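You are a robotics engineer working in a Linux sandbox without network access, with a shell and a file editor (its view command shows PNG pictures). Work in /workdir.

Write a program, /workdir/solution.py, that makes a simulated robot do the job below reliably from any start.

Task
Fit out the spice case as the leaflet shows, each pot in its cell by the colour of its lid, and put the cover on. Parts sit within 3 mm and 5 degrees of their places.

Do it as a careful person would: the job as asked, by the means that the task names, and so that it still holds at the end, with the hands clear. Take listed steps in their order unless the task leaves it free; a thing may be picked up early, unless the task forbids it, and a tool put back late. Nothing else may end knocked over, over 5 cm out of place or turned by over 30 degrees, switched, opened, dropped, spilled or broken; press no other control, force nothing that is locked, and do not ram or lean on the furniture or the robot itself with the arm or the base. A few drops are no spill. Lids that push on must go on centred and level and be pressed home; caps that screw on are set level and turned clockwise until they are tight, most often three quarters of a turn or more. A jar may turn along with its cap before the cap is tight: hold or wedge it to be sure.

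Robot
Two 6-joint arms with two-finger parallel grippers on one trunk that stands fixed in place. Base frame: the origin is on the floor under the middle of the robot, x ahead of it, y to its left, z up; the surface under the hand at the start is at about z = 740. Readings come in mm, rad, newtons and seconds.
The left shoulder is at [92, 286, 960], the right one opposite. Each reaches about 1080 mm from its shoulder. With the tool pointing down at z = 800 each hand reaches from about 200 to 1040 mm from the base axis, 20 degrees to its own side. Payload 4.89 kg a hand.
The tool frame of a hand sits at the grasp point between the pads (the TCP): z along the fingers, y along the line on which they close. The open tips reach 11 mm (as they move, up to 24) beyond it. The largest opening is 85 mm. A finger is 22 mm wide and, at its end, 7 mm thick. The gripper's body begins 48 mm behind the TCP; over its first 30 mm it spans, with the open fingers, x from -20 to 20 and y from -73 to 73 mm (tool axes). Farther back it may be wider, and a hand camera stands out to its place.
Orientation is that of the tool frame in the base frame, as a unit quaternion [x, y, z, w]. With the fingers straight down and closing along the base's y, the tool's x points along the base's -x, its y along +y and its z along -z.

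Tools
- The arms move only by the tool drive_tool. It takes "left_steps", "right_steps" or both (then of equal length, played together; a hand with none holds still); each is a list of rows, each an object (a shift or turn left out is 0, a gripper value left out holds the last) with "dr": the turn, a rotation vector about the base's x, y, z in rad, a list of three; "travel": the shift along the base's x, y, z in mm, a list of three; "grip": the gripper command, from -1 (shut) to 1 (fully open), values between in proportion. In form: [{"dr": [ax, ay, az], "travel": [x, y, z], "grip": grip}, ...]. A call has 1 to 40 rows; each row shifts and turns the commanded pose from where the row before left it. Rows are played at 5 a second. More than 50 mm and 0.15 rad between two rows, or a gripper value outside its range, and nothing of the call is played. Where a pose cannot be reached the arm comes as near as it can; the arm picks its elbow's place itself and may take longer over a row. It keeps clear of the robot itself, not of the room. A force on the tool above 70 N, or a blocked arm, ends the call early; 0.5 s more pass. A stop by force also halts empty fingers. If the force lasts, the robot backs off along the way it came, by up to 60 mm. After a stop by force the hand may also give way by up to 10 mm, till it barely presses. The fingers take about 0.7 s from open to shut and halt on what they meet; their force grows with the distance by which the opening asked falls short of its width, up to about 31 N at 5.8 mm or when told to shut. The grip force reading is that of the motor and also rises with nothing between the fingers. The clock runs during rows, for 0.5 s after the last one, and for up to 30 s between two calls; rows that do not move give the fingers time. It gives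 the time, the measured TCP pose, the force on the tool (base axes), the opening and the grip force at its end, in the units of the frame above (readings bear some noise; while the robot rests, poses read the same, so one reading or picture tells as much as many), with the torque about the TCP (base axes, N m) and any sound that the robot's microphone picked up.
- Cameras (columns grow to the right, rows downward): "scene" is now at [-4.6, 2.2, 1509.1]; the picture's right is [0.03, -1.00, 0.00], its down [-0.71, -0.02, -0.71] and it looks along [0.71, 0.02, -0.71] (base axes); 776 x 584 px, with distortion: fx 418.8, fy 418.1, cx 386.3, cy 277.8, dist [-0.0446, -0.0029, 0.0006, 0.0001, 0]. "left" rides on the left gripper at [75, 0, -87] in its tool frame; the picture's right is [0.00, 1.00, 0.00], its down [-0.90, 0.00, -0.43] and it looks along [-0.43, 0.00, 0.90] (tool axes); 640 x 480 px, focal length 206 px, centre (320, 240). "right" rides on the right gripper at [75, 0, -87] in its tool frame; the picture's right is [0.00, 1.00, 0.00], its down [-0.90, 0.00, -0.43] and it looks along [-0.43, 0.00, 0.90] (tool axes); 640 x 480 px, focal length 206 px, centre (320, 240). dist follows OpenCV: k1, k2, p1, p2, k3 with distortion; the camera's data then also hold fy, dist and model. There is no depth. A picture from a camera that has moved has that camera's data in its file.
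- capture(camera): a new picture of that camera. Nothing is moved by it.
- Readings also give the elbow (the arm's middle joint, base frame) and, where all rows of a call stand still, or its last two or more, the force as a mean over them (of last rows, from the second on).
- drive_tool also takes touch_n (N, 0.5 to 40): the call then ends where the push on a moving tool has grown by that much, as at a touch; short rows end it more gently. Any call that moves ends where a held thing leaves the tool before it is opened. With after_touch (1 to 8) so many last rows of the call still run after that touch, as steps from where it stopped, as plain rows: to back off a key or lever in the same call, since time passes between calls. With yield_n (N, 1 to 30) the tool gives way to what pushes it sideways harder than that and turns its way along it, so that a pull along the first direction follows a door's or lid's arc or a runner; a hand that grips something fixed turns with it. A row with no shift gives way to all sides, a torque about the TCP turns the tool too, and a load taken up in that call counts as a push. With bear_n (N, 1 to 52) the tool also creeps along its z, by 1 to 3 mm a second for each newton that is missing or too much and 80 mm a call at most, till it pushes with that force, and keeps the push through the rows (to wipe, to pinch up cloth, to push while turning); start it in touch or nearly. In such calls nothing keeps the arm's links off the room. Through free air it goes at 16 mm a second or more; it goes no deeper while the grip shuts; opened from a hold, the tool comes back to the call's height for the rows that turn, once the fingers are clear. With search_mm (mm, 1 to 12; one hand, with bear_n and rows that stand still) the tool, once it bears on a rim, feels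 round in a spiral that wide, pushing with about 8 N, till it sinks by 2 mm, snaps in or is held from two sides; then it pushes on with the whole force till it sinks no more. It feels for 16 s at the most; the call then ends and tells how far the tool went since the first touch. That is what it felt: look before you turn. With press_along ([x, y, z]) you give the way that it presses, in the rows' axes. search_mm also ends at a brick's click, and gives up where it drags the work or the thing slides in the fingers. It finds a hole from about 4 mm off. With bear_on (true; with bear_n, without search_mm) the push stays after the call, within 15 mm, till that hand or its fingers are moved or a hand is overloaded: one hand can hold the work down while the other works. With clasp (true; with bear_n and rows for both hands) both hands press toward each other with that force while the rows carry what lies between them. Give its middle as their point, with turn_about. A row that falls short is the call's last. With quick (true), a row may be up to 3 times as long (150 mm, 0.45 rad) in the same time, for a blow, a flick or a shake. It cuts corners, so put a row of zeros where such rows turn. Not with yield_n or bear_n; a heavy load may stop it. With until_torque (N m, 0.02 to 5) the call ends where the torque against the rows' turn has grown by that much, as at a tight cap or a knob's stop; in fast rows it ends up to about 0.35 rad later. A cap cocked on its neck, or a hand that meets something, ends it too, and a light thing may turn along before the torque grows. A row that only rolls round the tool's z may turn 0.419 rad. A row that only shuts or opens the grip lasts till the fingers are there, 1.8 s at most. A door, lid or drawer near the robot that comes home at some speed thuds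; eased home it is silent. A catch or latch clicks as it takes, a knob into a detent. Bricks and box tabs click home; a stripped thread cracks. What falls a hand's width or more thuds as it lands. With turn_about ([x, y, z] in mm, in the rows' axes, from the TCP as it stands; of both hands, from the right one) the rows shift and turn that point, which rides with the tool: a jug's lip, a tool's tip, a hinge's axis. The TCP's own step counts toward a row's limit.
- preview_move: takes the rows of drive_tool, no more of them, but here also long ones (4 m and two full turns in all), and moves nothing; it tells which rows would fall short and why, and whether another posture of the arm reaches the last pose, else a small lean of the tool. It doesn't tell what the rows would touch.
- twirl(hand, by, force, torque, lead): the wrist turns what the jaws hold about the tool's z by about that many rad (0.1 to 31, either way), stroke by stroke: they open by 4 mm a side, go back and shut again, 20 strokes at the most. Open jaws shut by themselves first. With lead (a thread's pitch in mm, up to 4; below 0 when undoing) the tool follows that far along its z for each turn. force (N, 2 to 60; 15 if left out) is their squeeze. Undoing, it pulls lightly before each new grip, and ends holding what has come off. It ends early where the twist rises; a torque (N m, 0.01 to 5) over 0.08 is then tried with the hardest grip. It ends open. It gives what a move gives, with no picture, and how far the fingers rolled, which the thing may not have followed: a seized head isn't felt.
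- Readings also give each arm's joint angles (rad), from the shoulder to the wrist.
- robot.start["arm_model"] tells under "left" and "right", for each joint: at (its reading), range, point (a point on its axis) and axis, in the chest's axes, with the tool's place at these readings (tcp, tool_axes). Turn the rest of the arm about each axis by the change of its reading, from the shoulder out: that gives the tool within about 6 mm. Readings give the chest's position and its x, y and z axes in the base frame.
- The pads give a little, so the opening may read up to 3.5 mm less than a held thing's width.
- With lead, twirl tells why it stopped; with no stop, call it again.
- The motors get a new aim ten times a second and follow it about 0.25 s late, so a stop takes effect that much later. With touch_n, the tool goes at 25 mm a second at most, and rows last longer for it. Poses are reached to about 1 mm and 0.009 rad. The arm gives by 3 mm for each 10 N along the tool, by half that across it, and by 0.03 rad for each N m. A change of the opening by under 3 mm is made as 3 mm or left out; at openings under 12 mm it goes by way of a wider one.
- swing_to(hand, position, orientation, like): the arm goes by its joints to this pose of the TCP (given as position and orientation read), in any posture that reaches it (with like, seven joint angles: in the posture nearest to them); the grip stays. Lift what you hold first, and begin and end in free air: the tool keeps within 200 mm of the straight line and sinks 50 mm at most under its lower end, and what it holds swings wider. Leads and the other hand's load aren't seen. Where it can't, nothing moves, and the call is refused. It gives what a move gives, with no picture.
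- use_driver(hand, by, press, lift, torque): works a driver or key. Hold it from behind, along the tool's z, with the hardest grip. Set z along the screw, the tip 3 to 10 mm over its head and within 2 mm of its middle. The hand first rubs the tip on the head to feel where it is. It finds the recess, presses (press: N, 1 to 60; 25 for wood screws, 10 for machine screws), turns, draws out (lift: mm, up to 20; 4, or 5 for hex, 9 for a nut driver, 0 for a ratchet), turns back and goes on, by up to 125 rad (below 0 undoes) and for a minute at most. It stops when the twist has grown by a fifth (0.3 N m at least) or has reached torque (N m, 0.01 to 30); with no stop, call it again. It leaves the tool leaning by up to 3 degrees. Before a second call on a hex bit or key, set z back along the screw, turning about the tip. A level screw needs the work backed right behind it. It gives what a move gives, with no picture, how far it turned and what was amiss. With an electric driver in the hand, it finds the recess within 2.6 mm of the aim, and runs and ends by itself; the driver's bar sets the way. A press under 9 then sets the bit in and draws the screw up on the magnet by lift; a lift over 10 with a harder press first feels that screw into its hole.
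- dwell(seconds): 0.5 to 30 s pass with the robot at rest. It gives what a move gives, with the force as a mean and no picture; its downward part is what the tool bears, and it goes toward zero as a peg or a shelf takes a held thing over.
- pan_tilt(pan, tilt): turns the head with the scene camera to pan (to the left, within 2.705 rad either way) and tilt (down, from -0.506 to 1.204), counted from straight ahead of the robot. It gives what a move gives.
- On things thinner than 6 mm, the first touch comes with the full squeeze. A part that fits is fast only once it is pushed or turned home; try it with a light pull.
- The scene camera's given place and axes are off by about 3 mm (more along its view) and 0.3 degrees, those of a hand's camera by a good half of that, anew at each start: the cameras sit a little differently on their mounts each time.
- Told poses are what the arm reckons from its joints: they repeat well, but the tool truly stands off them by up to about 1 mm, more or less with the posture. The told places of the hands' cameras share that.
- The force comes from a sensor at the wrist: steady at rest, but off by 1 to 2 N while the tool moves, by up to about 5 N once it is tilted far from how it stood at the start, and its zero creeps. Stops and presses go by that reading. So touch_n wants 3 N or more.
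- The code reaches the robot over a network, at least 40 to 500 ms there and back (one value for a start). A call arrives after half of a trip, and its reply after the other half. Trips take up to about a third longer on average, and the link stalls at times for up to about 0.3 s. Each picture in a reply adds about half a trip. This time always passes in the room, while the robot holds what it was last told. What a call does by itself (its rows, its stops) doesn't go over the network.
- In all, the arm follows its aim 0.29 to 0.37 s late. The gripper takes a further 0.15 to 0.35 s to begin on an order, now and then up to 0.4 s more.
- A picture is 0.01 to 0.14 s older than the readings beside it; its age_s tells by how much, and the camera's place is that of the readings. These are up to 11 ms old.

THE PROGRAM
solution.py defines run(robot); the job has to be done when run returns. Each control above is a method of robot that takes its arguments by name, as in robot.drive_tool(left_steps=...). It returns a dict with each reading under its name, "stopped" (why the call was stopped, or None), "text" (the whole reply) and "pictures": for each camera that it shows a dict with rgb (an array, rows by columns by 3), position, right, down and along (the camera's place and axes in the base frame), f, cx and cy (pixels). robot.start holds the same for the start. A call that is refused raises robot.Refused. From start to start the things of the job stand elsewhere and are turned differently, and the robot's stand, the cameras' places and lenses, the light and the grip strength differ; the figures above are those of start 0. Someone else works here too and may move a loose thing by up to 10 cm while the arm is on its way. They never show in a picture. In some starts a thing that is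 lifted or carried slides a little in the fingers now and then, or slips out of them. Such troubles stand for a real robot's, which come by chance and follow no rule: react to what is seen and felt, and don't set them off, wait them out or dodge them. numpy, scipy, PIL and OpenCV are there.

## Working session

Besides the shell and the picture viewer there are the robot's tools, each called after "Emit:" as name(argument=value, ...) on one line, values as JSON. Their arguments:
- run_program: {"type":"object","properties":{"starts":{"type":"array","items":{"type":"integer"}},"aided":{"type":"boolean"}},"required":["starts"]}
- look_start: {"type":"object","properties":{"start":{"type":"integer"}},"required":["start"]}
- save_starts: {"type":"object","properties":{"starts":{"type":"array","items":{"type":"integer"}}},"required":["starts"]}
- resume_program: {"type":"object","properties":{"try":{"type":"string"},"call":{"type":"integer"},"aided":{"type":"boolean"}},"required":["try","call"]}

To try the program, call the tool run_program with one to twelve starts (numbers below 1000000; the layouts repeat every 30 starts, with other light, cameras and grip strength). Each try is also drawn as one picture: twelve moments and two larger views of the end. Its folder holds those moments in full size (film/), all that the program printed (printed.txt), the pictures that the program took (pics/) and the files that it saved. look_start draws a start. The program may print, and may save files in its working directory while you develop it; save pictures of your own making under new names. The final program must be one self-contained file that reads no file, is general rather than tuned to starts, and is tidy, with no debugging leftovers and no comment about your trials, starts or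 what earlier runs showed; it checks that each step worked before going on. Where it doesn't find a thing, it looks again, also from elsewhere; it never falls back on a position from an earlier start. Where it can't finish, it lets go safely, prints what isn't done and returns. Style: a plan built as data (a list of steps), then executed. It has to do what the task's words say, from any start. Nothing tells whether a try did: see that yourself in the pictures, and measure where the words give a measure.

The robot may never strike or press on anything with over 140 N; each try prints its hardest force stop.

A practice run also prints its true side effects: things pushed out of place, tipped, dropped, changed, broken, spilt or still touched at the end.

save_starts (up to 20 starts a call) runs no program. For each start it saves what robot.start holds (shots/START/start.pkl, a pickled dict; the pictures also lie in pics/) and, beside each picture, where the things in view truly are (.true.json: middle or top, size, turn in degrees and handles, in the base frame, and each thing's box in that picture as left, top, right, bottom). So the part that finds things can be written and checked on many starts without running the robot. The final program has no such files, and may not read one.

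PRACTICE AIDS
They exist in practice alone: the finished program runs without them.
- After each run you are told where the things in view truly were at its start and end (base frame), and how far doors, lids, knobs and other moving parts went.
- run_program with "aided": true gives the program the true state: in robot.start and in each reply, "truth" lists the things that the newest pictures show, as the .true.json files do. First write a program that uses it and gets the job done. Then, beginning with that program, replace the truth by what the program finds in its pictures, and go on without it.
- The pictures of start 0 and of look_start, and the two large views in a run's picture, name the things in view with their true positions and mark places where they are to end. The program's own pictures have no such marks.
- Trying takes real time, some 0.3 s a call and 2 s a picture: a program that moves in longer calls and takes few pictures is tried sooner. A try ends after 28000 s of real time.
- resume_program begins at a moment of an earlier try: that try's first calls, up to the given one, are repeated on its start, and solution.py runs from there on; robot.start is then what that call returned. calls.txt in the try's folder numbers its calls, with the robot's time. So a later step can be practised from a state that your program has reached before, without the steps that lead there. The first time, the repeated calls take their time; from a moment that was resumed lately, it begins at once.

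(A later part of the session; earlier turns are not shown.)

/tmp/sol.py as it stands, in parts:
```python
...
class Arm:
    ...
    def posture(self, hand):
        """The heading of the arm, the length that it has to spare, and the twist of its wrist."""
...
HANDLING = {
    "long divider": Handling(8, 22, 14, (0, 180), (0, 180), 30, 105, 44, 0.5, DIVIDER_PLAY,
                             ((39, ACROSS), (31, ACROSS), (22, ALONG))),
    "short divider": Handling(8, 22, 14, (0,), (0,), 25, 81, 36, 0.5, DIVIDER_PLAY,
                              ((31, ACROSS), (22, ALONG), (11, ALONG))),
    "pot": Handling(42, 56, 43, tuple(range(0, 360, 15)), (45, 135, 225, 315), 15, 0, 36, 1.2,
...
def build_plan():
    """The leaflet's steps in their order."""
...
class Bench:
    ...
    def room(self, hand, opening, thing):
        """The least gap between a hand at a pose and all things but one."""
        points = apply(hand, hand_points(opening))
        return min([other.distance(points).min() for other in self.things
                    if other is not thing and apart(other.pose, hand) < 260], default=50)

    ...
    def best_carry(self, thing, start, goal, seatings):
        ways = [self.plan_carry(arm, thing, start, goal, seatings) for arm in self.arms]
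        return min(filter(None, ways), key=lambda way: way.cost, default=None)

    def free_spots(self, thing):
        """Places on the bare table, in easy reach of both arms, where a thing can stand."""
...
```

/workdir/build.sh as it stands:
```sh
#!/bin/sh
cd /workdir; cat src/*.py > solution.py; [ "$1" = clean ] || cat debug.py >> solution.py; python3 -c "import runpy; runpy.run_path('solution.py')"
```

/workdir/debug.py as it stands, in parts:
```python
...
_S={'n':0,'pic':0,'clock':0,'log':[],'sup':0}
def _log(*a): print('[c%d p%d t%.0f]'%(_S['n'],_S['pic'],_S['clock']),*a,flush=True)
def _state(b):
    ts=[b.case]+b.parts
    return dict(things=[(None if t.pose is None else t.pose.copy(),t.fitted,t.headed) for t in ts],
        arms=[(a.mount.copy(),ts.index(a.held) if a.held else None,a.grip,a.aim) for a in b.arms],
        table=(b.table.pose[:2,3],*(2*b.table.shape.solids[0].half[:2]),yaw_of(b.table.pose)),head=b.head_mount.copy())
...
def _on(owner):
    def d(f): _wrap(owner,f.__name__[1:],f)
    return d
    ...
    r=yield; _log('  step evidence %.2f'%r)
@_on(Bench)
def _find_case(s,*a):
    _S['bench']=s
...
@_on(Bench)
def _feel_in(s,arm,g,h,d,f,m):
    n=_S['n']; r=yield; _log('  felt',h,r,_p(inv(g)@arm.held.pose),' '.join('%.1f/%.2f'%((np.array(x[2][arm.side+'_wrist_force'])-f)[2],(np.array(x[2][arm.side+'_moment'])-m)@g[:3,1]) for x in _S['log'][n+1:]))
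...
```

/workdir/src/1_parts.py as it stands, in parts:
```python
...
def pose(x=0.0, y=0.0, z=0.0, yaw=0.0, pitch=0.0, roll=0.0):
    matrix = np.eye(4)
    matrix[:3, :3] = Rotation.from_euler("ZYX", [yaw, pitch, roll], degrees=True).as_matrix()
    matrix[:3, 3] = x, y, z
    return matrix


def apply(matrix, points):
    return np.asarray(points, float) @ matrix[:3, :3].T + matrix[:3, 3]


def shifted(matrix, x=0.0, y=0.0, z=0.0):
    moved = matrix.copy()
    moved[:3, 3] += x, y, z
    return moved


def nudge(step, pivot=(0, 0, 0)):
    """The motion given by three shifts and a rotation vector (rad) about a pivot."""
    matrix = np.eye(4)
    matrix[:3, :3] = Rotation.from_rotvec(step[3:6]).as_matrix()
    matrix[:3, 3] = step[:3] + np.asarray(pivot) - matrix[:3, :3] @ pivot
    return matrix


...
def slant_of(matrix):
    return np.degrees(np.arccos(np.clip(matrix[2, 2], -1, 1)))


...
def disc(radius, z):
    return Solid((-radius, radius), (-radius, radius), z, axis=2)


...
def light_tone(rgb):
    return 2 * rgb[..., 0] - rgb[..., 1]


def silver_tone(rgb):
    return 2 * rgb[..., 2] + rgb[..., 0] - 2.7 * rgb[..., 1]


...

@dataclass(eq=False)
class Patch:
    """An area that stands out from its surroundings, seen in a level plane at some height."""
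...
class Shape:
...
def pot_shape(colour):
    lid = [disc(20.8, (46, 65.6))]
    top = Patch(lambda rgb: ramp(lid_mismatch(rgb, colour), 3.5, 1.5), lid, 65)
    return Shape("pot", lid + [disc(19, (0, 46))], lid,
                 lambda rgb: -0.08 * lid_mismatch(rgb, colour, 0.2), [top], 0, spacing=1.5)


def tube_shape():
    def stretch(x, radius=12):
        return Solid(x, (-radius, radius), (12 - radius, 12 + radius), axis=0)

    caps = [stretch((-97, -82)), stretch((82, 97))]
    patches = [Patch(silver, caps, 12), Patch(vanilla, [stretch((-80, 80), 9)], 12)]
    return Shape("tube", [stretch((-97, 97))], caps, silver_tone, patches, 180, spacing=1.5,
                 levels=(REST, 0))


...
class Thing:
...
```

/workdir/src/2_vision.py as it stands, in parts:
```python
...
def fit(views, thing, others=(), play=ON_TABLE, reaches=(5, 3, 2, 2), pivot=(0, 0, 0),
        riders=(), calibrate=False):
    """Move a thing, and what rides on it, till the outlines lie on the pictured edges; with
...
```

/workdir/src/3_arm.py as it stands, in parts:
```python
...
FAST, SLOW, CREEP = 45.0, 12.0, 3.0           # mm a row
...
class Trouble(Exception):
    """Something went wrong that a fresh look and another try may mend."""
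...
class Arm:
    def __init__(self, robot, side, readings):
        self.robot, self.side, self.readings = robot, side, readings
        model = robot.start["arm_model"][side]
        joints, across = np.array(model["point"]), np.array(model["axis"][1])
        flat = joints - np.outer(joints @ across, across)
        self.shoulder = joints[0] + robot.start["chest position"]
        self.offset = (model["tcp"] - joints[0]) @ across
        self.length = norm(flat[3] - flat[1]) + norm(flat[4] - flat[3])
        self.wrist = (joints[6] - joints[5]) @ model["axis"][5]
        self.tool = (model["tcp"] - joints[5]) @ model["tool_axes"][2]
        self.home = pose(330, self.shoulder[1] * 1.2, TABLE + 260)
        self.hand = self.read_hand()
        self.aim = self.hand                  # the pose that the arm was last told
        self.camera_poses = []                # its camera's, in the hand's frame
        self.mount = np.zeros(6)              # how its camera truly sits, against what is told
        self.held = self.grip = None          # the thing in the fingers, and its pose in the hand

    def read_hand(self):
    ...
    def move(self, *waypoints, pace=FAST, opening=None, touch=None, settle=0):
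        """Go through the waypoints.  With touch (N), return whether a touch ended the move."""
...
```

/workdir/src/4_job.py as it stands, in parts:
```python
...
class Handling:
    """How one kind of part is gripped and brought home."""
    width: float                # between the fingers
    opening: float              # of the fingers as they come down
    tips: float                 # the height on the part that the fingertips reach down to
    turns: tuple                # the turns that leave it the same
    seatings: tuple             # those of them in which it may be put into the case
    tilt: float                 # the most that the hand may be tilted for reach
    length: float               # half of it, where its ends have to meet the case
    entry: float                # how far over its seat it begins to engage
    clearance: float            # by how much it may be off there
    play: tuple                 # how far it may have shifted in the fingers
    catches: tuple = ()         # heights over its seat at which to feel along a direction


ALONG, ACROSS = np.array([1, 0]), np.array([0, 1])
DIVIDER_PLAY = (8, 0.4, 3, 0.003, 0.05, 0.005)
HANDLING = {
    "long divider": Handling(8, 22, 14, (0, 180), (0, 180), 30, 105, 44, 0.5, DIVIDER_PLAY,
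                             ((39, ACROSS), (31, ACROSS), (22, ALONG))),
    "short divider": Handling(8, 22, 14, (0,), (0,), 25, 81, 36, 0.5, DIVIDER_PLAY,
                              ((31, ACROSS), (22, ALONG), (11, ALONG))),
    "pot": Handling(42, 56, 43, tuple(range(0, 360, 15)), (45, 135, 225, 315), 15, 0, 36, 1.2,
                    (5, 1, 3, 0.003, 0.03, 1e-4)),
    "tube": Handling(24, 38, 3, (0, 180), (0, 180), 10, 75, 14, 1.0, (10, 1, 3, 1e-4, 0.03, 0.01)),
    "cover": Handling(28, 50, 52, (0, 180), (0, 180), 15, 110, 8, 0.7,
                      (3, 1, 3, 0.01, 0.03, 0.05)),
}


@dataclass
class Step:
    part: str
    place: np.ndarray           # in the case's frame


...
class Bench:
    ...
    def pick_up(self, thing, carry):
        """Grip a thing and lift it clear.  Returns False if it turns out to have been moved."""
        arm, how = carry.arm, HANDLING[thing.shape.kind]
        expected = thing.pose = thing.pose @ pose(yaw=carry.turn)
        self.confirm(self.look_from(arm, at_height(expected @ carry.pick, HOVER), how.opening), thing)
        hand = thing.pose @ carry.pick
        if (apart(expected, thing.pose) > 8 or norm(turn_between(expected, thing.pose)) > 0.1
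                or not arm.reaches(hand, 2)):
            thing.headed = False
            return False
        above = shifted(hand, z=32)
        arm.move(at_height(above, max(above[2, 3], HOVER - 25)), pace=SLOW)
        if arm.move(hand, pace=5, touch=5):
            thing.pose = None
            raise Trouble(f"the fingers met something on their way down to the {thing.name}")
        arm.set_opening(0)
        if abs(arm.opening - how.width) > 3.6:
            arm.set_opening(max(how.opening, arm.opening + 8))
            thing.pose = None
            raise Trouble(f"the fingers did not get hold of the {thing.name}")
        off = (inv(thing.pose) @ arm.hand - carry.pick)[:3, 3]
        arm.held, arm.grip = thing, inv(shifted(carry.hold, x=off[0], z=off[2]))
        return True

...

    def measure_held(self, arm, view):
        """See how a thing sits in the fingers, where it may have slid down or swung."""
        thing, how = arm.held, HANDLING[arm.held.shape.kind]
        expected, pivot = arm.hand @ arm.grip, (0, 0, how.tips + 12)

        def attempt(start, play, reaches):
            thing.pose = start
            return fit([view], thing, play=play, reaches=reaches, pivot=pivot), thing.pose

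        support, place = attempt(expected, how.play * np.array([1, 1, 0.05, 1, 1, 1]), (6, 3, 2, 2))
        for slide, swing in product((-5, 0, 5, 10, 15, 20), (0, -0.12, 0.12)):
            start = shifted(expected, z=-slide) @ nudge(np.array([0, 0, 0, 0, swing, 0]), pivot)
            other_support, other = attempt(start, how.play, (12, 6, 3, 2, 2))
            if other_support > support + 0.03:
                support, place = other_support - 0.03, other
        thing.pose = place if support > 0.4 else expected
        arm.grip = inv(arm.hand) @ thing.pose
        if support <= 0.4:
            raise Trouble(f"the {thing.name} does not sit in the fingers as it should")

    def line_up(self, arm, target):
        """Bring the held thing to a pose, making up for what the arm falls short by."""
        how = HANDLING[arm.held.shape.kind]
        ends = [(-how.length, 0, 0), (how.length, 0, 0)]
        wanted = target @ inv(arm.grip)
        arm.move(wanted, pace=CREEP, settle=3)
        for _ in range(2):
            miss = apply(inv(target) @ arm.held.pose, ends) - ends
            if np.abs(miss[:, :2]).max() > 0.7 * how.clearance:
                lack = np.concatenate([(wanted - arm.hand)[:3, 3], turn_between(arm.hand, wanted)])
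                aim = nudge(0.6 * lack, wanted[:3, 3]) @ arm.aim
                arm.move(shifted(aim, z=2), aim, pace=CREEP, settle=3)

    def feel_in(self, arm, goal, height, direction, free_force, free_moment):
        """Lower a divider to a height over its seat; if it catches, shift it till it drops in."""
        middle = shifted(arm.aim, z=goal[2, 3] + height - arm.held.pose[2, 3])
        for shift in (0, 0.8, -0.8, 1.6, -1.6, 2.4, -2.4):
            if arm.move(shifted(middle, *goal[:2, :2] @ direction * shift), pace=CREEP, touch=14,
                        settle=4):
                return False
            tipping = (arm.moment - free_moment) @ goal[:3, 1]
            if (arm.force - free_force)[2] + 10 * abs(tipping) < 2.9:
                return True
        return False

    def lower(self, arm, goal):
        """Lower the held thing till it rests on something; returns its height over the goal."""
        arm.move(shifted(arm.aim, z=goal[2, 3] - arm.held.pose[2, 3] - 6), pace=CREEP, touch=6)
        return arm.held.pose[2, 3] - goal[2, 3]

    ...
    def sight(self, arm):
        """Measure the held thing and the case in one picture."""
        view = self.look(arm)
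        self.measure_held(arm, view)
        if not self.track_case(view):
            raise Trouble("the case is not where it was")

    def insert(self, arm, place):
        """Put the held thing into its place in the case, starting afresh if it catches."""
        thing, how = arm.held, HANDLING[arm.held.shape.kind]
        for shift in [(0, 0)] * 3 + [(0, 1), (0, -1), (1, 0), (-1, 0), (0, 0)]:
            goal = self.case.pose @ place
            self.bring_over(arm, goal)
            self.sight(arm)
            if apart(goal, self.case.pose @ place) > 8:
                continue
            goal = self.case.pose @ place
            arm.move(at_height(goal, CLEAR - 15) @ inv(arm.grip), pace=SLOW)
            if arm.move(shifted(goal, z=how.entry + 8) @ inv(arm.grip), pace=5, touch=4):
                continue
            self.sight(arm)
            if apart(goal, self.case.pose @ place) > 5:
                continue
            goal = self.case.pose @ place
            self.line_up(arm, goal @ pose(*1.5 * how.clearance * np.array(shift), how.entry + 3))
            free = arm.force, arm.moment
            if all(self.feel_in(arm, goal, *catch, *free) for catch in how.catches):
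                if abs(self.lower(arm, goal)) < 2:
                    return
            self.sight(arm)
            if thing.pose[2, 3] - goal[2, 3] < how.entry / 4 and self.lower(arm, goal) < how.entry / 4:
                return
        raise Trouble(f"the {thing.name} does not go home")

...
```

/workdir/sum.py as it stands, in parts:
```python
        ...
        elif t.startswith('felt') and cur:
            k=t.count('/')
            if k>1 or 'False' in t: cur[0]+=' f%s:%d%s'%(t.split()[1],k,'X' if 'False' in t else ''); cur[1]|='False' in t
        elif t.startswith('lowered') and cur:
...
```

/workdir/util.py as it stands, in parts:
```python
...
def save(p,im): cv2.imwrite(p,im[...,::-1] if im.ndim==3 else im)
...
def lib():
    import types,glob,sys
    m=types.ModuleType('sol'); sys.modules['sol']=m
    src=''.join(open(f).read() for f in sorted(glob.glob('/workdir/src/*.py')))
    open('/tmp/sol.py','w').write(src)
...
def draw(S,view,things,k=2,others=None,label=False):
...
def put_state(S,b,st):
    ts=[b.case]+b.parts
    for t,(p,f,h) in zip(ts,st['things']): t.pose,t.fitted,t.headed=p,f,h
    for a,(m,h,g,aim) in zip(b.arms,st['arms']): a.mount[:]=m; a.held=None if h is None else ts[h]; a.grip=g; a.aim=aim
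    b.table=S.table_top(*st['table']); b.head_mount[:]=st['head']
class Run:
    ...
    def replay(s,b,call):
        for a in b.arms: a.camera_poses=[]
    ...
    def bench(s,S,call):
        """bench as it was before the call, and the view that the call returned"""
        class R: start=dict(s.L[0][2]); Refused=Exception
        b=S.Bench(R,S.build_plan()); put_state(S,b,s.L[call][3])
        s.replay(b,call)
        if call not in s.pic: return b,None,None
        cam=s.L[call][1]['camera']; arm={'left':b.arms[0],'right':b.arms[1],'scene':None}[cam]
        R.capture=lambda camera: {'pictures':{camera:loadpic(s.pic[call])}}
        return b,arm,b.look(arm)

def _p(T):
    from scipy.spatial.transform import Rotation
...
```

```bash
cd /workdir && awk '/^\[c108 /,/^\[c159 /' runs/010_start2/printed.txt | grep -E "held|lined|felt|lowered|seat" | cut -c1-150; python3 - <<'E'
import util
R=util.Run('10:2')
for c in range(117,129):
    r=R.L[c][2]; print(c,[(t['centre'],t['foot_top_z']) for t in r['truth'] if t['name']=='long divider' and t['centre'][2]>770],r.get('left_wrist_force'),r.get('left_moment'))
E
```

```text
[c108 p30 t245]   seat long divider True (0.18 0.00 0.29 | -0.00 0.2 0.0) sup 0.99
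[c116 p32 t262]   held change (-0.41 -0.20 0.10 | -0.16 0.3 0.0) 8.0 at (655.22 -30.86 836.14 | -21.30 0.4 -0.1)
[c119 p33 t267]   held change (0.03 0.17 0.12 | 0.16 -0.0 -0.0) 8.0 at (656.70 -31.39 800.60 | -21.11 -0.1 0.0)
[c120 p33 t270]   lined 1 (0.35 0.20 1.02 | -0.05 -0.2 -0.0) [-0.3  0.7 -0.2] [-0.1  -0.05  0.01]
[c121 p33 t272]   felt 39 True (0.09 0.31 38.22 | -0.05 -0.2 -0.0) 0.4/0.03
[c122 p33 t275]   felt 31 True (0.16 0.13 31.22 | -0.05 -0.2 -0.0) 0.1/-0.01
[c126 p33 t284]   felt 22 True (1.20 0.00 22.32 | -0.16 -0.1 -0.1) 2.0/-0.15 2.0/-0.14 1.7/-0.16 0.8/-0.09
[c127 p33 t286]   lowered () (1.78 0.30 13.73 | -0.05 -0.3 -0.0) [-0.77 -0.51  1.4 ] [ 0.05 -0.23 -0.02]
[c128 p34 t286]   held change (2.33 -0.02 0.86 | 0.08 -6.7 -0.0) 8.0 at (659.89 -32.76 762.66 | -21.06 -7.0 0.0)
[c131 p35 t291]   held change (0.73 0.05 6.82 | -0.08 -7.7 0.0) 8.0 at (656.10 -31.42 843.09 | -21.17 -7.6 0.1)
[c134 p36 t295]   held change (-0.04 -0.01 -0.01 | -0.02 0.1 -0.0) 8.0 at (655.88 -30.73 800.40 | -21.22 -0.0 0.0)
[c136 p36 t300]   lined 2 (0.29 0.08 0.05 | 0.03 -0.0 -0.1) [ 0.5 -1.4  0.6] [-0.02  0.12 -0.11]
[c137 p36 t302]   felt 39 True (0.03 -0.07 39.05 | 0.24 -0.0 0.0) 0.4/-0.01
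[c138 p36 t305]   felt 31 True (0.18 0.09 31.05 | 0.24 -0.0 0.0) 0.2/-0.00
[c141 p36 t312]   felt 22 True (-1.34 0.27 22.26 | 0.02 0.1 -0.0) 2.0/-0.09 3.8/-0.02 -0.2/-0.01
[c142 p36 t313]   lowered () (-1.17 0.10 20.88 | 0.01 0.3 0.0) [ 1.27 -0.8   1.4 ] [-0.01  0.04 -0.01]
[c143 p37 t313]   held change (0.02 -0.00 -0.00 | -0.13 -0.1 0.0) 8.0 at (655.23 -30.70 768.52 | -21.12 0.1 0.0)
[c146 p38 t318]   held change (-0.18 0.06 0.01 | 0.07 0.3 -0.0) 8.0 at (656.38 -30.63 836.11 | -20.98 0.5 0.0)
[c149 p39 t322]   held change (-1.60 -0.09 -6.90 | -0.17 6.0 0.0) 8.0 at (654.92 -30.76 793.00 | -21.22 6.0 0.1)
[c152 p39 t329]   lined 3 (0.02 -0.26 -0.16 | -0.15 0.0 -0.0) [0.5 0.  0.6] [0.   0.04 0.01]
[c153 p39 t332]   felt 39 True (0.15 -0.31 39.04 | -0.15 0.0 -0.0) 0.0/-0.02
[c154 p39 t334]   felt 31 True (-0.22 0.08 31.04 | 0.08 0.0 0.0) -0.6/-0.03
[c155 p39 t337]   felt 22 True (0.28 0.16 21.74 | 0.19 0.0 0.0) 0.2/-0.01
[c156 p39 t340]   lowered () (0.34 0.15 0.03 | 0.21 -0.2 0.1) [ 0.57 -0.1   1.3 ] [-0.   -0.   -0.01]
117 [([656.0, -32.0, 839.0], [820.0, 858.0])] [-0.9, 0.7, 0.2] [-0.09, -0.14, 0.01]
118 [([657.0, -31.0, 819.0], [800.0, 838.0])] [-0.3, 0.4, -0.2] [-0.06, -0.04, 0.01]
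119 [([657.0, -31.0, 819.0], [800.0, 838.0])] None None
120 [([657.0, -31.0, 814.0], [795.0, 833.0])] [-0.3, 0.7, -0.2] [-0.1, -0.05, 0.01]
121 [([657.0, -31.0, 804.0], [785.0, 824.0])] [-0.1, 0.5, 0.2] [-0.07, -0.03, 0.0]
122 [([657.0, -31.0, 797.0], [778.0, 816.0])] [-0.5, 0.3, -0.1] [-0.04, -0.08, 0.0]
123 [([657.0, -32.0, 789.0], [766.0, 812.0])] [-0.9, 0.5, 1.8] [-0.11, -0.21, 0.0]
124 [([657.0, -32.0, 789.0], [766.0, 812.0])] [-0.9, 0.1, 1.8] [-0.06, -0.22, -0.01]
125 [([656.0, -32.0, 788.0], [765.0, 812.0])] [0.4, 0.1, 1.5] [-0.08, -0.23, 0.02]
126 [([658.0, -32.0, 788.0], [765.0, 812.0])] [-1.8, -0.6, 0.6] [-0.05, -0.17, -0.02]
127 [([658.0, -32.0, 780.0], [748.0, 812.0])] [-0.9, -0.2, 1.4] [-0.04, -0.23, -0.02]
128 [([658.0, -32.0, 780.0], [748.0, 812.0])] None None
```

```bash
cd /workdir && cat > t7.py <<'E'
import util,sys,numpy as np,time
from util import _p
from itertools import product
S=util.lib()
R=util.Run('10:2'); ims=[]
for c in (64,67,128,131,134,146):
    b,arm,v=R.bench(S,c); th=arm.held; how=S.HANDLING[th.shape.kind]
    t=min([t for t in R.L[c][2]['truth'] if t['name']==th.name],key=lambda t:np.linalg.norm(t['centre']-arm.hand[:3,3]))
    print(c,'true dz %.1f'%(t['centre'][2]-arm.hand[2,3]+20),'tilt %.1f'%np.degrees((t['foot_top_z'][1]-t['foot_top_z'][0]-36)/211),_p(arm.hand))
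    e=arm.hand@S.pose(z=-38); piv=(0,0,26); res=[]
    for slide,swing in product((-5,0,5,10),(0,-.12,.12)):
        th.pose=S.shifted(e,z=-slide)@S.nudge(np.array([0,0,0,0,swing,0]),piv)
        s=S.fit([v],th,play=how.play,reaches=(12,6,3,2,2),pivot=piv); res.append((s,th.pose))
    res.sort(key=lambda r:-r[0])
    print('   ',' '.join('%.2f%s'%(s,_p(np.linalg.inv(e)@p)) for s,p in res[:4]))
    th.pose=res[0][1]; ims.append(util.draw(S,v,[th],k=4)[160:1560,1160:1400])
util.save('/tmp/m.png',np.hstack(ims))
E
python3 t7.py
```

```text
64 true dz 0.1 tilt 0.3 (636.20 -80.14 873.87 | -20.94 0.2 0.1)
    0.79(2.12 0.02 7.96 | 0.07 -4.2 -0.0) 0.77(1.33 0.26 -0.96 | 0.27 -1.0 -0.0) 0.77(-0.12 0.21 0.63 | 0.22 0.4 -0.0) 0.77(-0.14 0.21 0.63 | 0.21 0.4 0.0)
67 true dz 0.6 tilt 4.9 (636.88 -80.42 829.39 | -21.01 4.9 -0.2)
    0.95(-0.20 0.02 0.37 | 0.08 -0.7 -0.0) 0.95(-0.20 0.02 0.35 | 0.08 -0.7 -0.0) 0.95(-0.21 0.02 0.33 | 0.08 -0.6 -0.0) 0.95(-0.19 0.01 0.36 | 0.08 -0.7 -0.0)
128 true dz -0.1 tilt 7.6 (657.06 -31.64 800.14 | -21.14 -0.6 0.0)
    0.91(2.68 -0.04 0.56 | 0.08 -6.4 -0.0) 0.91(2.68 -0.04 0.55 | 0.08 -6.4 -0.0) 0.91(2.68 -0.04 0.52 | 0.08 -6.5 -0.0) 0.91(2.69 -0.04 0.57 | 0.09 -6.5 -0.0)
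131 true dz 0.2 tilt 0.5 (656.89 -31.81 873.83 | -21.14 6.6 0.1)
    0.82(2.68 -0.20 0.52 | -0.11 -6.4 0.0) 0.81(4.25 -0.21 -0.95 | -0.15 -8.3 0.0) 0.80(2.70 -0.17 0.58 | -0.09 -6.5 0.0) 0.80(2.64 -0.19 0.54 | -0.10 -6.4 0.0)
134 true dz 0.2 tilt 6.8 (660.44 -32.50 830.78 | -21.19 14.0 0.0)
    0.96(2.40 -0.00 0.60 | 0.00 -7.9 -0.0) 0.96(2.39 -0.00 0.56 | 0.00 -8.0 0.0) 0.96(2.39 -0.00 0.56 | 0.00 -7.9 -0.0) 0.96(2.39 -0.00 0.59 | 0.00 -7.9 -0.0)
146 true dz 0.5 tilt 7.6 (661.20 -32.53 866.46 | -20.90 14.3 -0.0)
    0.93(2.24 -0.02 0.38 | -0.13 -7.0 0.0) 0.92(2.21 -0.05 0.28 | -0.14 -6.7 0.0) 0.91(2.23 -0.04 0.26 | -0.14 -6.9 0.0) 0.91(2.24 -0.04 0.28 | -0.14 -6.9 0.0)
```

View /tmp/m.png

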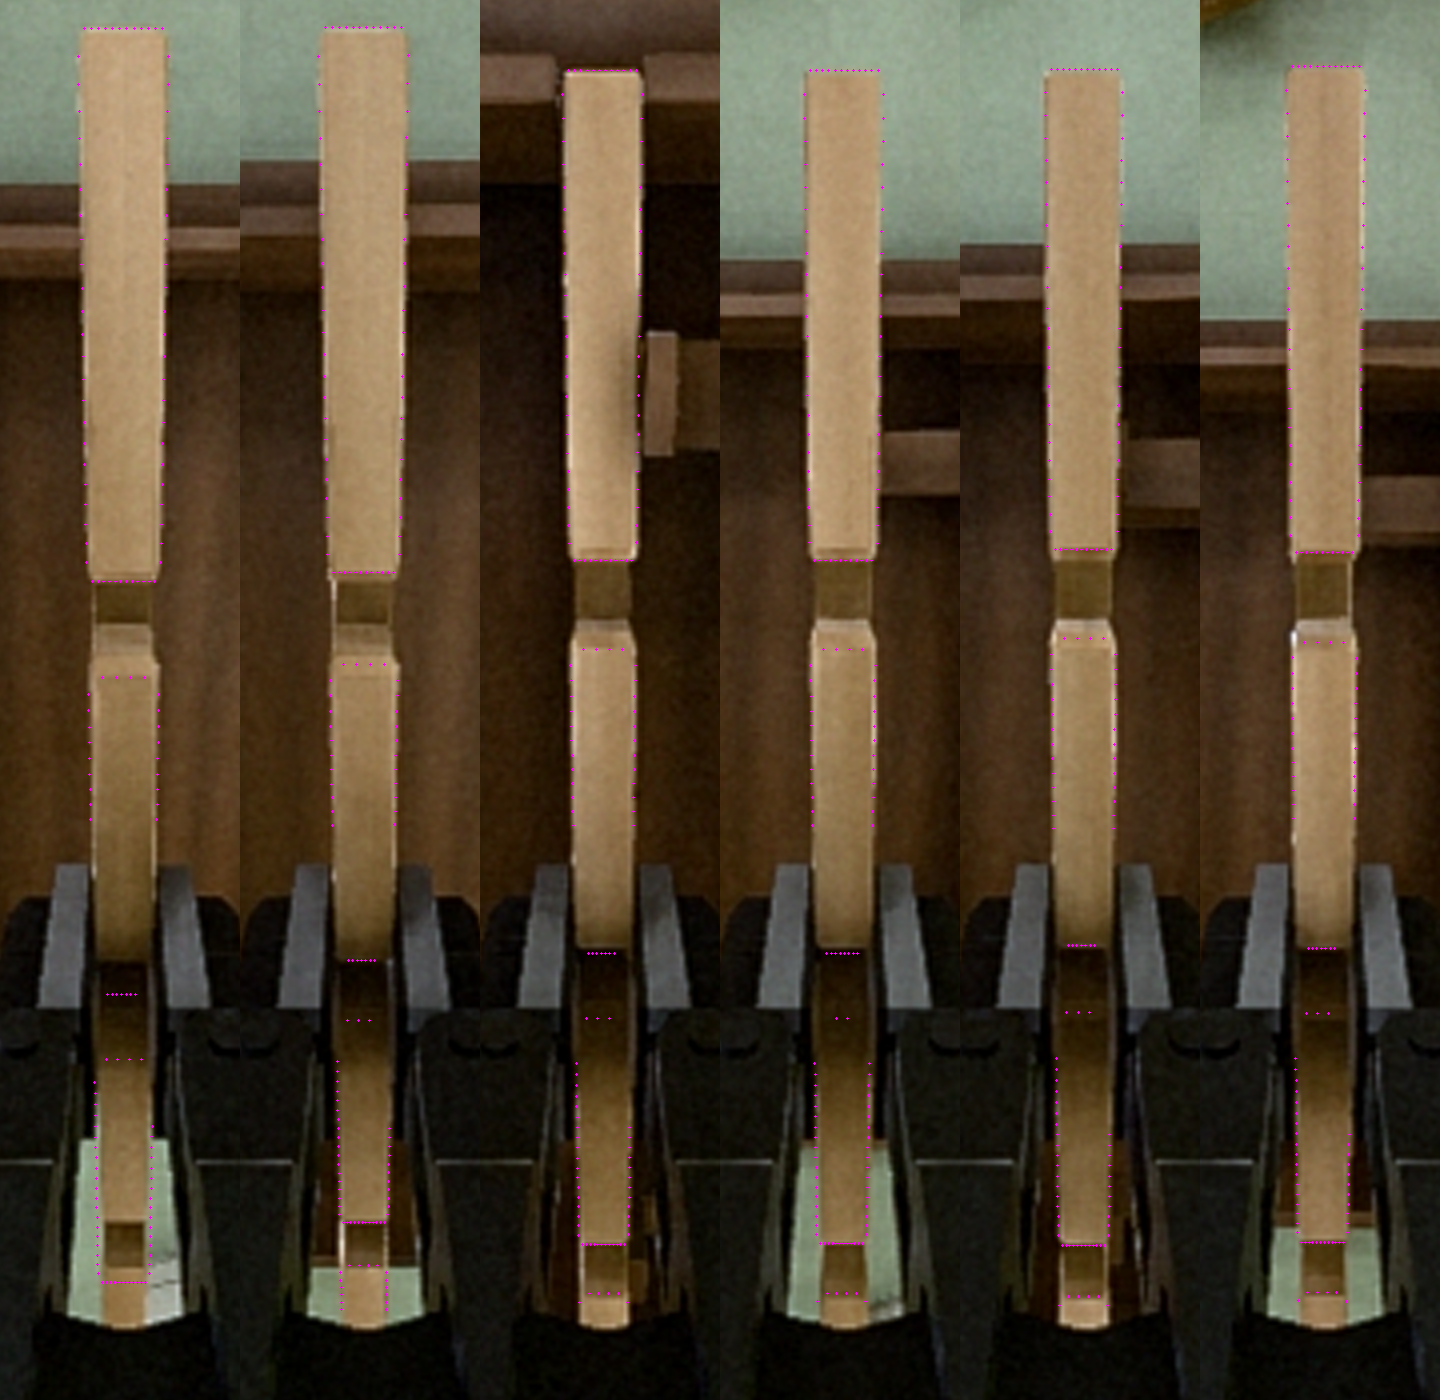

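```bash
cd /workdir && cat > t8.py <<'E'
import util,sys,numpy as np,time
from util import _p
S=util.lib()
R=util.Run('10:2'); ims=[]
foot=[S.disc(20.8,(0,6))]
for c in (236,239,327,330,375,396,453,471,553,556,595,598):
    b,arm,v=R.bench(S,c); th=arm.held
    k=c
    while R.L[k][3]['arms'][b.arms.index(arm)][1] is not None: k-=1
    th.pose=arm.hand@R.L[k+1][3]['arms'][b.arms.index(arm)][2]
    f=S.Thing('f',S.Shape('f',foot,foot,None,[],0,spacing=2),th.pose)
    ims.append(util.draw(S,v,[th,f],k=4)[840:1360,1130:1430])
util.save('/tmp/m.png',np.vstack([np.hstack(ims[:6]),np.hstack(ims[6:])]))
E
python3 t8.py
```

```text
(no output)
```

View /tmp/m.png

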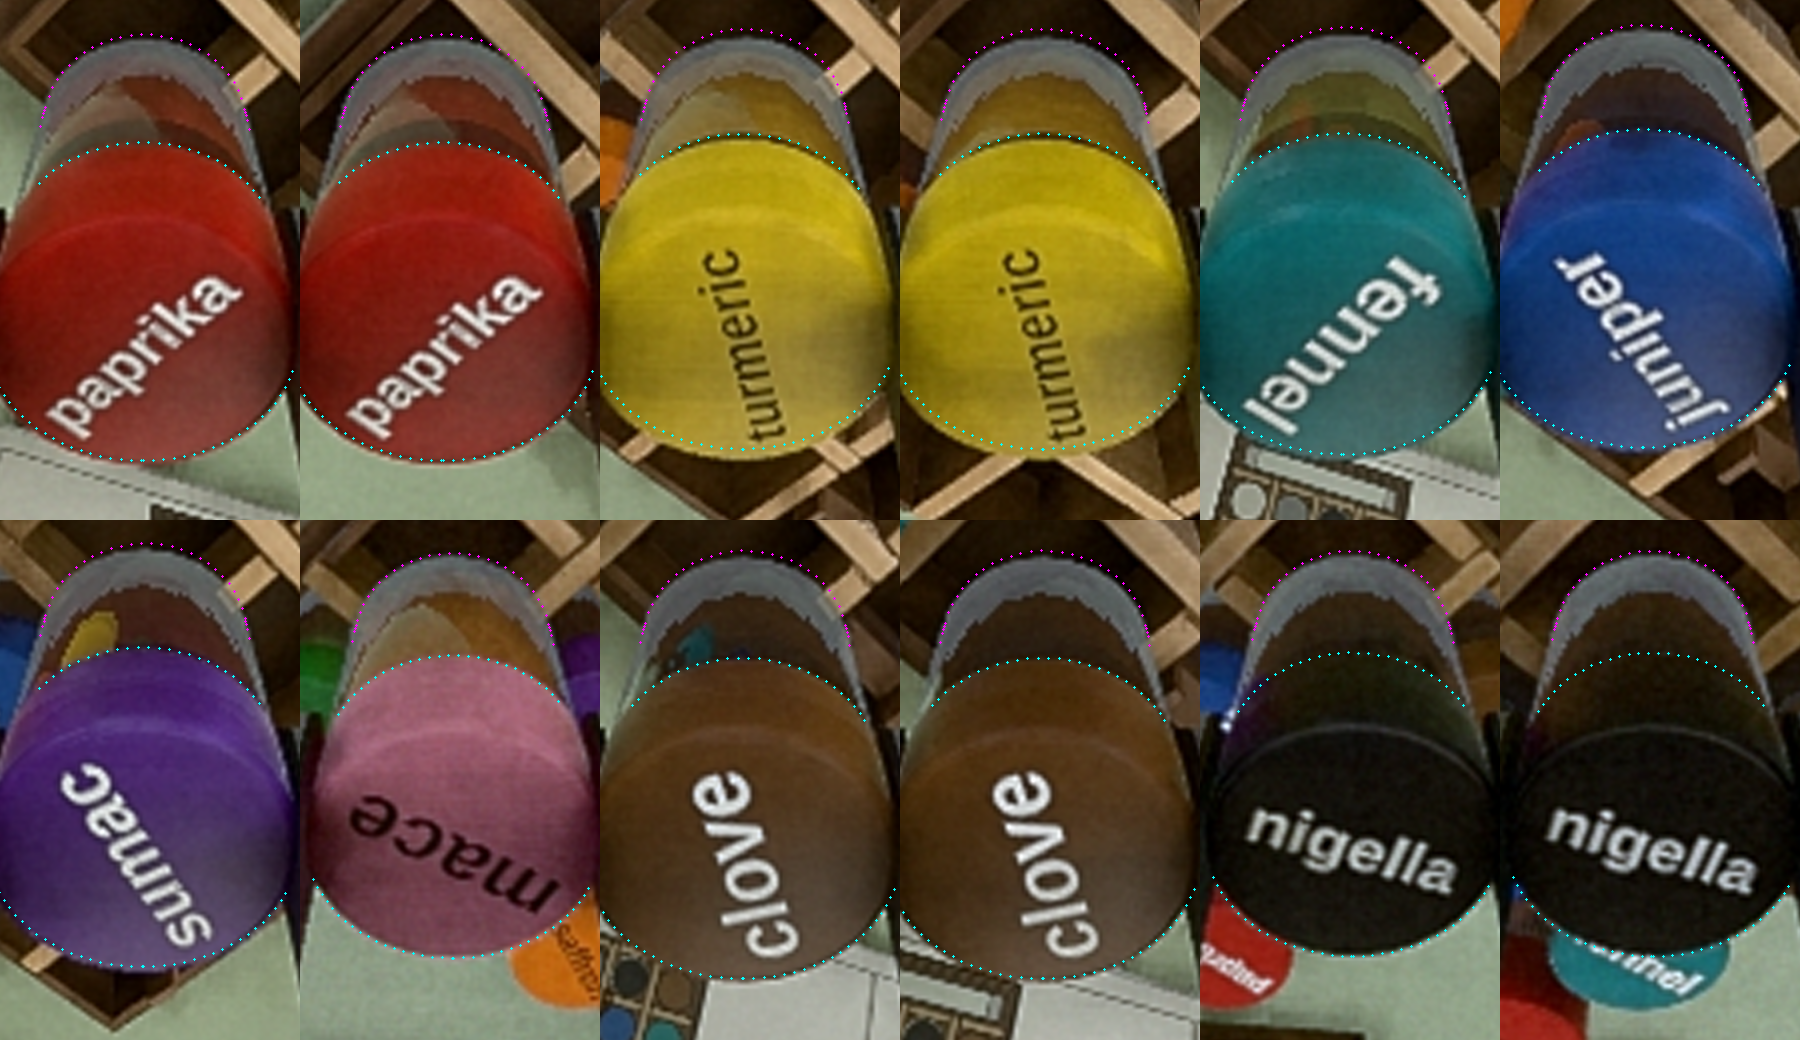

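```bash
cd /workdir && python3 - <<'E'
p='src/1_parts.py'; s=open(p).read()
s=s.replace("    return 2 * rgb[..., 0] - rgb[..., 1]\n","    return 2 * rgb[..., 0] - 1.2 * rgb[..., 1] - 0.4 * rgb[..., 2]\n")
s=s.replace("    return 2 * rgb[..., 2] + rgb[..., 0] - 2.7 * rgb[..., 1]\n","    return 2 * rgb[..., 2] + 0.3 * rgb[..., 0] - 2.15 * rgb[..., 1]\n")
s=s.replace('''def tube_shape():''','''def pot_foot_shape():
    foot = [disc(20.5, (1, 6))]
    return Shape("pot foot", foot + [disc(20.4, (1, 46))], foot, silver_tone, [], 0, spacing=1)


def tube_shape():''')
s=s.replace("lid + [disc(19, (0, 46))]","lid + [disc(20.4, (0, 46))]")
open(p,'w').write(s)
p='src/3_arm.py'; s=open(p).read()
s=s.replace('''        self.held = self.grip = None          # the thing in the fingers, and its pose in the hand
''','''        self.held = None                      # the thing in the fingers
        self.first_grip = self.grip = None    # its pose in the hand when it was taken, and now
''')
open(p,'w').write(s)
p='src/4_job.py'; s=open(p).read()
a=s.index('    def measure_held'); b=s.index('    def line_up')
s=s[:a]+'''    def measure_held(self, arm, view):
        """See how a thing sits in the fingers, where it may have slid down or swung."""
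        thing, how = arm.held, HANDLING[arm.held.shape.kind]
        pivot, ranking = (0, 0, how.tips + 12), []
        for slide, swing in product((0, 5, 10, 15, 20), (0, -0.12, 0.12)):
            thing.pose = (shifted(arm.hand @ arm.first_grip, z=-slide)
                          @ nudge(np.array([0, 0, 0, 0, swing, 0]), pivot))
            foot = [Thing("foot", pot_foot_shape(), thing.pose)] if thing.shape.kind == "pot" else []
            play = np.multiply(how.play, (1, 1, 1 if slide else 0.1, 1, 1, 1))
            support = fit([view], thing, (), play, (12, 6, 3, 2, 2), pivot, foot)
            ranking.append((support - 0.06 * (slide > 0) - 0.3 * abs(swing), thing.pose))
        support, place = max(ranking, key=lambda pair: pair[0])
        if support > 0.4:
            arm.grip = inv(arm.hand) @ place
        thing.pose = arm.hand @ arm.grip
        if support <= 0.4:
            raise Trouble(f"the {thing.name} does not sit in the fingers as it should")

'''+s[b:]
a=s.index('    def feel_in'); b=s.index('    def lower')
s=s[:a]+'''    def feel_in(self, arm, goal):
        """Work a divider past the edges that can catch it.  An end that rests beside its slot
        is swept sideways; one that rests on the wall is drawn back from it."""
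        free_force, free_moment = arm.force, arm.moment
        along, across = goal[:2, 0], goal[:2, 1]
        for drop, sideways in HANDLING[arm.held.shape.kind].catches:
            moves = [shifted(arm.aim, z=-drop)]
            for sweep in (1, -2, 3, -4, 5, -6, None):
                if arm.move(*moves, pace=CREEP, touch=14, settle=4):
                    return False
                tipping = (arm.moment - free_moment) @ goal[:3, 1]
                if (arm.force - free_force)[2] + 10 * abs(tipping) < 2.7:
                    break
                if sweep is None:
                    return False
                aside = shifted(arm.aim, *(sweep * across if sideways else np.sign(tipping) * along))
                moves = [aside, aside, shifted(aside, z=-1.5)]
        return True

'''+s[b:]
s=s.replace('''            free = arm.force, arm.moment
            if all(self.feel_in(arm, goal, *catch, *free) for catch in how.catches):
                if abs(self.lower(arm, goal)) < 2:
                    return
            self.sight(arm)
            if thing.pose[2, 3] - goal[2, 3] < how.entry / 4 and self.lower(arm, goal) < how.entry / 4:
                return
''','''            if self.feel_in(arm, goal) and self.lower(arm, goal) < 2:
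                return
            self.sight(arm)
            if thing.pose[2, 3] - goal[2, 3] < how.home:
                return
''')
a=s.index('    clearance: float'); b=s.index('@dataclass\nclass Step')
s=s[:a]+'''    clearance: float            # by how much it may be off there
    home: float                 # from how far over its seat nothing can stop it any more
    play: tuple                 # how far it may have shifted in the fingers
    catches: tuple = ()         # drops after which it may be caught, and whether by its sides


DIVIDER = dict(width=8, opening=22, tips=14, clearance=0.5, home=6,
               play=(8, 0.4, 3, 0.003, 0.04, 0.005))
HANDLING = {
    "long divider": Handling(turns=(0, 180), seatings=(0, 180), tilt=30, length=105, entry=44,
                             catches=((8, True), (8, True), (9, False)), **DIVIDER),
    "short divider": Handling(turns=(0,), seatings=(0,), tilt=25, length=81, entry=36,
                              catches=((8, True), (9, False)), **DIVIDER),
    "pot": Handling(width=42, opening=56, tips=43, turns=tuple(range(0, 360, 15)),
                    seatings=(45, 135, 225, 315), tilt=15, length=0, entry=36, clearance=1.2,
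                    home=22, play=(4, 0.7, 3, 0.003, 0.01, 1e-4)),
    "tube": Handling(width=24, opening=38, tips=3, turns=(0, 180), seatings=(0, 180), tilt=10,
                     length=75, entry=14, clearance=1.0, home=5, play=(10, 1, 3, 1e-4, 0.03, 0.01)),
    "cover": Handling(width=28, opening=50, tips=52, turns=(0, 180), seatings=(0, 180), tilt=15,
                      length=110, entry=8, clearance=0.7, home=2.5,
                      play=(3, 1, 3, 0.01, 0.03, 0.05)),
}


'''+s[b:]
s=s.replace('''        arm.held, arm.grip = thing, inv(shifted(carry.hold, x=off[0], z=off[2]))
''','''        arm.held = thing
        arm.first_grip = arm.grip = inv(shifted(carry.hold, x=off[0], z=off[2]))
''')
open(p,'w').write(s)
p='debug.py'; s=open(p).read()
a=s.index("def _feel_in"); b=s.index("@_on(Bench)\ndef _set_down")
s=s[:a]+'''def _feel_in(s,arm,g):
    n=_S['n']; f,m=arm.force,arm.moment; r=yield
    if _S['n']>n: _log('  felt',_S['n']-n-len(HANDLING[arm.held.shape.kind].catches),r,_p(inv(g)@arm.held.pose),' '.join('%.1f/%.2f'%((np.array(x[2][arm.side+'_wrist_force'])-f)[2],(np.array(x[2][arm.side+'_moment'])-m)@g[:3,1]) for x in _S['log'][n+1:]))
'''+s[b:]
s=s.replace("a.grip,a.aim) for","a.grip,a.aim,a.first_grip) for")
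open(p,'w').write(s)
p='util.py'; s=open(p).read()
s=s.replace("for a,(m,h,g,aim) in zip(b.arms,st['arms']): a.mount[:]=m;","for a,(m,h,g,aim,*fg) in zip(b.arms,st['arms']): a.first_grip=fg[0] if fg else g; a.mount[:]=m;")
s=s.replace("        s.replay(b,call)\n","""        s.replay(b,call)
        for i,a in enumerate(b.arms):
            if a.held and len(s.L[call][3]['arms'][i])<5:
                k=call
                while s.L[k][3]['arms'][i][1] is not None: k-=1
                a.first_grip=s.L[k+1][3]['arms'][i][2]
""")
open(p,'w').write(s)
p='sum.py'; s=open(p).read()
s=s.replace("k=t.count('/')","k=int(t.split()[1])").replace("if k>1 or","if k>0 or").replace("' f%s:%d%s'%(t.split()[1],k,","' f+%d%s'%(k,")
open(p,'w').write(s)
E
cat > t9.py <<'E'
import util,sys,numpy as np,time
from util import _p
S=util.lib(); inv=np.linalg.inv
for rn in sys.argv[1:]:
  R=util.Run(rn); E={}
  for c in R.pic:
    if not R.L[c][3] or all(a[1] is None for a in R.L[c][3]['arms']): continue
    b,arm,v=R.bench(S,c)
    if not arm or not arm.held: continue
    th=arm.held
    T=[t for t in R.L[c][2]['truth'] if th.shape.kind.split()[-1] in t['name'] and np.linalg.norm(t['centre'][:2]-th.pose[:2,3])<25]
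    try: b.measure_held(arm,v)
    except S.Trouble as e: print(c,e); continue
    if not T:
        d=inv(arm.first_grip)@arm.grip
        if np.linalg.norm(d[:3,3])>2.5: print(c,th.name,'no truth',_p(d))
        continue
    t=T[0]; e=S.apply(th.pose,(0,0,t['size'][2]/2))-t['centre']; dt=S.slant_of(th.pose)-t['tilt']
    E.setdefault(th.shape.kind,[]).append([*e,dt])
    if np.linalg.norm(e)>2.5 or abs(dt)>1.5: print(c,th.name,e,'tilt',t['tilt'],round(dt,1))
  for k,e in E.items(): print(k,len(e),np.mean(e,0),np.std(e,0))
E
python3 t9.py 9:2 9:1 10:2
```

```text
89 long divider [-0.11 -0.36 -0.36] tilt 8 -1.8
long divider 9 [-0.05 -0.04 -0.2  -0.24] [0.52 0.29 0.44 0.73]
short divider 6 [ 0.72 -0.93  0.3   0.08] [0.24 0.22 0.26 0.75]
pot 26 [ 0.74 -0.51  0.37  0.06] [0.3  0.24 0.28 0.24]
long divider 6 [ 0.01 -0.24 -1.03  0.03] [0.3  0.23 0.29 0.54]
193 short divider [ -8.29 -22.85  89.12] tilt 0 0.2
196 short divider [ -7.77 -22.72  45.51] tilt 0 0.0
417 blue pot [ 0.94 -0.6   2.43] tilt 7 -0.7
422 blue pot [ 0.92 -1.05  2.18] tilt 6 -0.2
540 pink pot [ 1.3  -1.65 -0.47] tilt 2 8.1
582 brown pot [3.5  0.11 0.29] tilt 2 7.1
598 black pot no truth (-1.50 -0.08 6.68 | -0.00 -6.7 -0.0)
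603 black pot no truth (-0.21 0.09 5.39 | -0.00 -6.6 -0.0)
647 black pot no truth (-0.90 -0.06 6.17 | -0.00 -6.7 -0.0)
658 black pot no truth (0.36 0.04 4.99 | -0.00 -6.7 -0.0)
long divider 18 [-0.09  0.   -0.15 -0.24] [0.42 0.25 0.28 0.82]
short divider 6 [-2.11 -7.95 22.77  0.  ] [ 4.2  10.49 33.92  0.66]
pot 77 [ 0.62 -0.16  0.46  0.17] [0.83 0.58 0.69 1.28]
```

```bash
cd /workdir && cat > t10.py <<'E'
import util,sys,numpy as np,time
from util import _p
S=util.lib(); inv=np.linalg.inv
R=util.Run('10:5'); b,_,_=R.bench(S,36)
b.overview=[R.bench(S,c)[2] for c in R.pic if 20<c<36]
print([(p.name,_p(p.pose)) for p in b.parts if p.pose is None or 'pot' not in p.name])
th=min(b.parts[:3],key=lambda p:p.pose[0,3]); goal=b.case.pose@S.build_plan()[0].place
print(_p(goal))
for arm in b.arms:
    print(arm.side,arm.length,arm.shoulder,[ (tilt,round(arm.posture(th.pose@S.pose(z=38,pitch=tilt))[1]),round(arm.posture(goal@S.pose(z=38,pitch=tilt))[1])) for tilt in(-30,-15,0,15,30)])
print(b.room(th.pose@S.pose(z=38),22,th))
t=time.time(); sp=b.free_spots(th); print(time.time()-t,[_p(s) for s in sp])
for s in sp[:8]:
    f=b.best_carry(th,th.pose,s,(0,180)); g=b.best_carry(th,s,goal,(0,180)); print(f and (f.arm.side,f.cost),g and (g.arm.side,g.cost))
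util.save('/tmp/m.png',util.draw(S,b.overview[-1],b.things,k=2))
E
python3 t10.py
```

```text
[('long divider', '(957.51 187.18 758.58 | 90.93 0.0 -0.0)'), ('long divider', '(925.43 186.44 758.62 | 90.96 0.0 -0.0)'), ('long divider', '(981.07 192.74 739.83 | 90.43 -0.0 -0.0)'), ('short divider', '(724.00 -423.17 758.09 | 92.13 0.0 -0.0)'), ('short divider', '(692.06 -423.96 757.78 | 92.17 -0.0 -0.0)'), ('short divider', '(756.05 -422.17 758.04 | 92.12 0.0 -0.0)'), ('tube', '(646.04 -84.90 752.08 | 97.69 -0.0 -0.0)'), ('cover', '(900.77 -428.12 741.09 | 90.80 -0.0 -0.0)')]
(830.28 -67.03 748.44 | 21.51 0.0 -0.0)
left 816.9991389519421 [ 60.  419.9 959.9] [(-30, -14, 76), (-15, 7, 49), (0, 27, 13), (15, 43, -29), (30, 55, -73)]
right 817.0144167786243 [  60.  -420.1  959.9] [(-30, -71, 189), (-15, -100, 139), (0, -135, 77), (15, -172, 9), (30, -211, -60)]
8.07249738360963
0.5570638179779053 ['(629.54 -229.32 740.00 | 105.00 0.0 0.0)', '(609.54 -205.32 740.00 | 90.00 0.0 0.0)', '(613.54 -245.32 740.00 | 90.00 0.0 0.0)', '(777.54 18.68 740.00 | 15.00 0.0 0.0)', '(785.54 18.68 740.00 | 30.00 0.0 0.0)', '(705.54 -149.32 740.00 | 105.00 0.0 0.0)', '(661.54 -277.32 740.00 | 60.00 0.0 0.0)', '(645.54 -225.32 740.00 | 120.00 0.0 0.0)', '(637.54 -321.32 740.00 | 75.00 0.0 0.0)', '(741.54 102.68 740.00 | 75.00 0.0 0.0)', '(669.54 -241.32 740.00 | 135.00 0.0 0.0)', '(689.54 -241.32 740.00 | 150.00 0.0 0.0)', '(661.54 -237.32 740.00 | 60.00 0.0 0.0)', '(705.54 -261.32 740.00 | 165.00 0.0 0.0)', '(713.54 -285.32 740.00 | 0.00 0.0 0.0)', '(773.54 122.68 740.00 | 0.00 0.0 0.0)', '(661.54 -253.32 740.00 | 45.00 0.0 0.0)', '(837.54 42.68 740.00 | 15.00 0.0 0.0)', '(669.54 -297.32 740.00 | 45.00 0.0 0.0)', '(685.54 -281.32 740.00 | 150.00 0.0 0.0)', '(701.54 -265.32 740.00 | 135.00 0.0 0.0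)', '(745.54 -265.32 740.00 | 165.00 0.0 0.0)', '(677.54 -313.32 740.00 | 30.00 0.0 0.0)', '(665.54 398.68 740.00 | 120.00 0.0 0.0)']
('left', np.float64(3.1912031062839405)) ('right', np.float64(0.6545745202935102))
('left', np.float64(3.3232040603458297)) ('right', np.float64(0.671340277631274))
('left', np.float64(3.304290731087743)) ('right', np.float64(0.7390463413908531))
('left', np.float64(3.188759096409982)) ('right', np.float64(21.396619883723318))
('left', np.float64(3.313870306433071)) ('right', np.float64(14.57515868011463))
('left', np.float64(3.248466083515819)) ('right', np.float64(1.2694416598313547))
('left', np.float64(18.967227835038873)) ('right', np.float64(0.3529052404980417))
('left', np.float64(3.111806216188538)) ('right', np.float64(0.4380106055562904))
```

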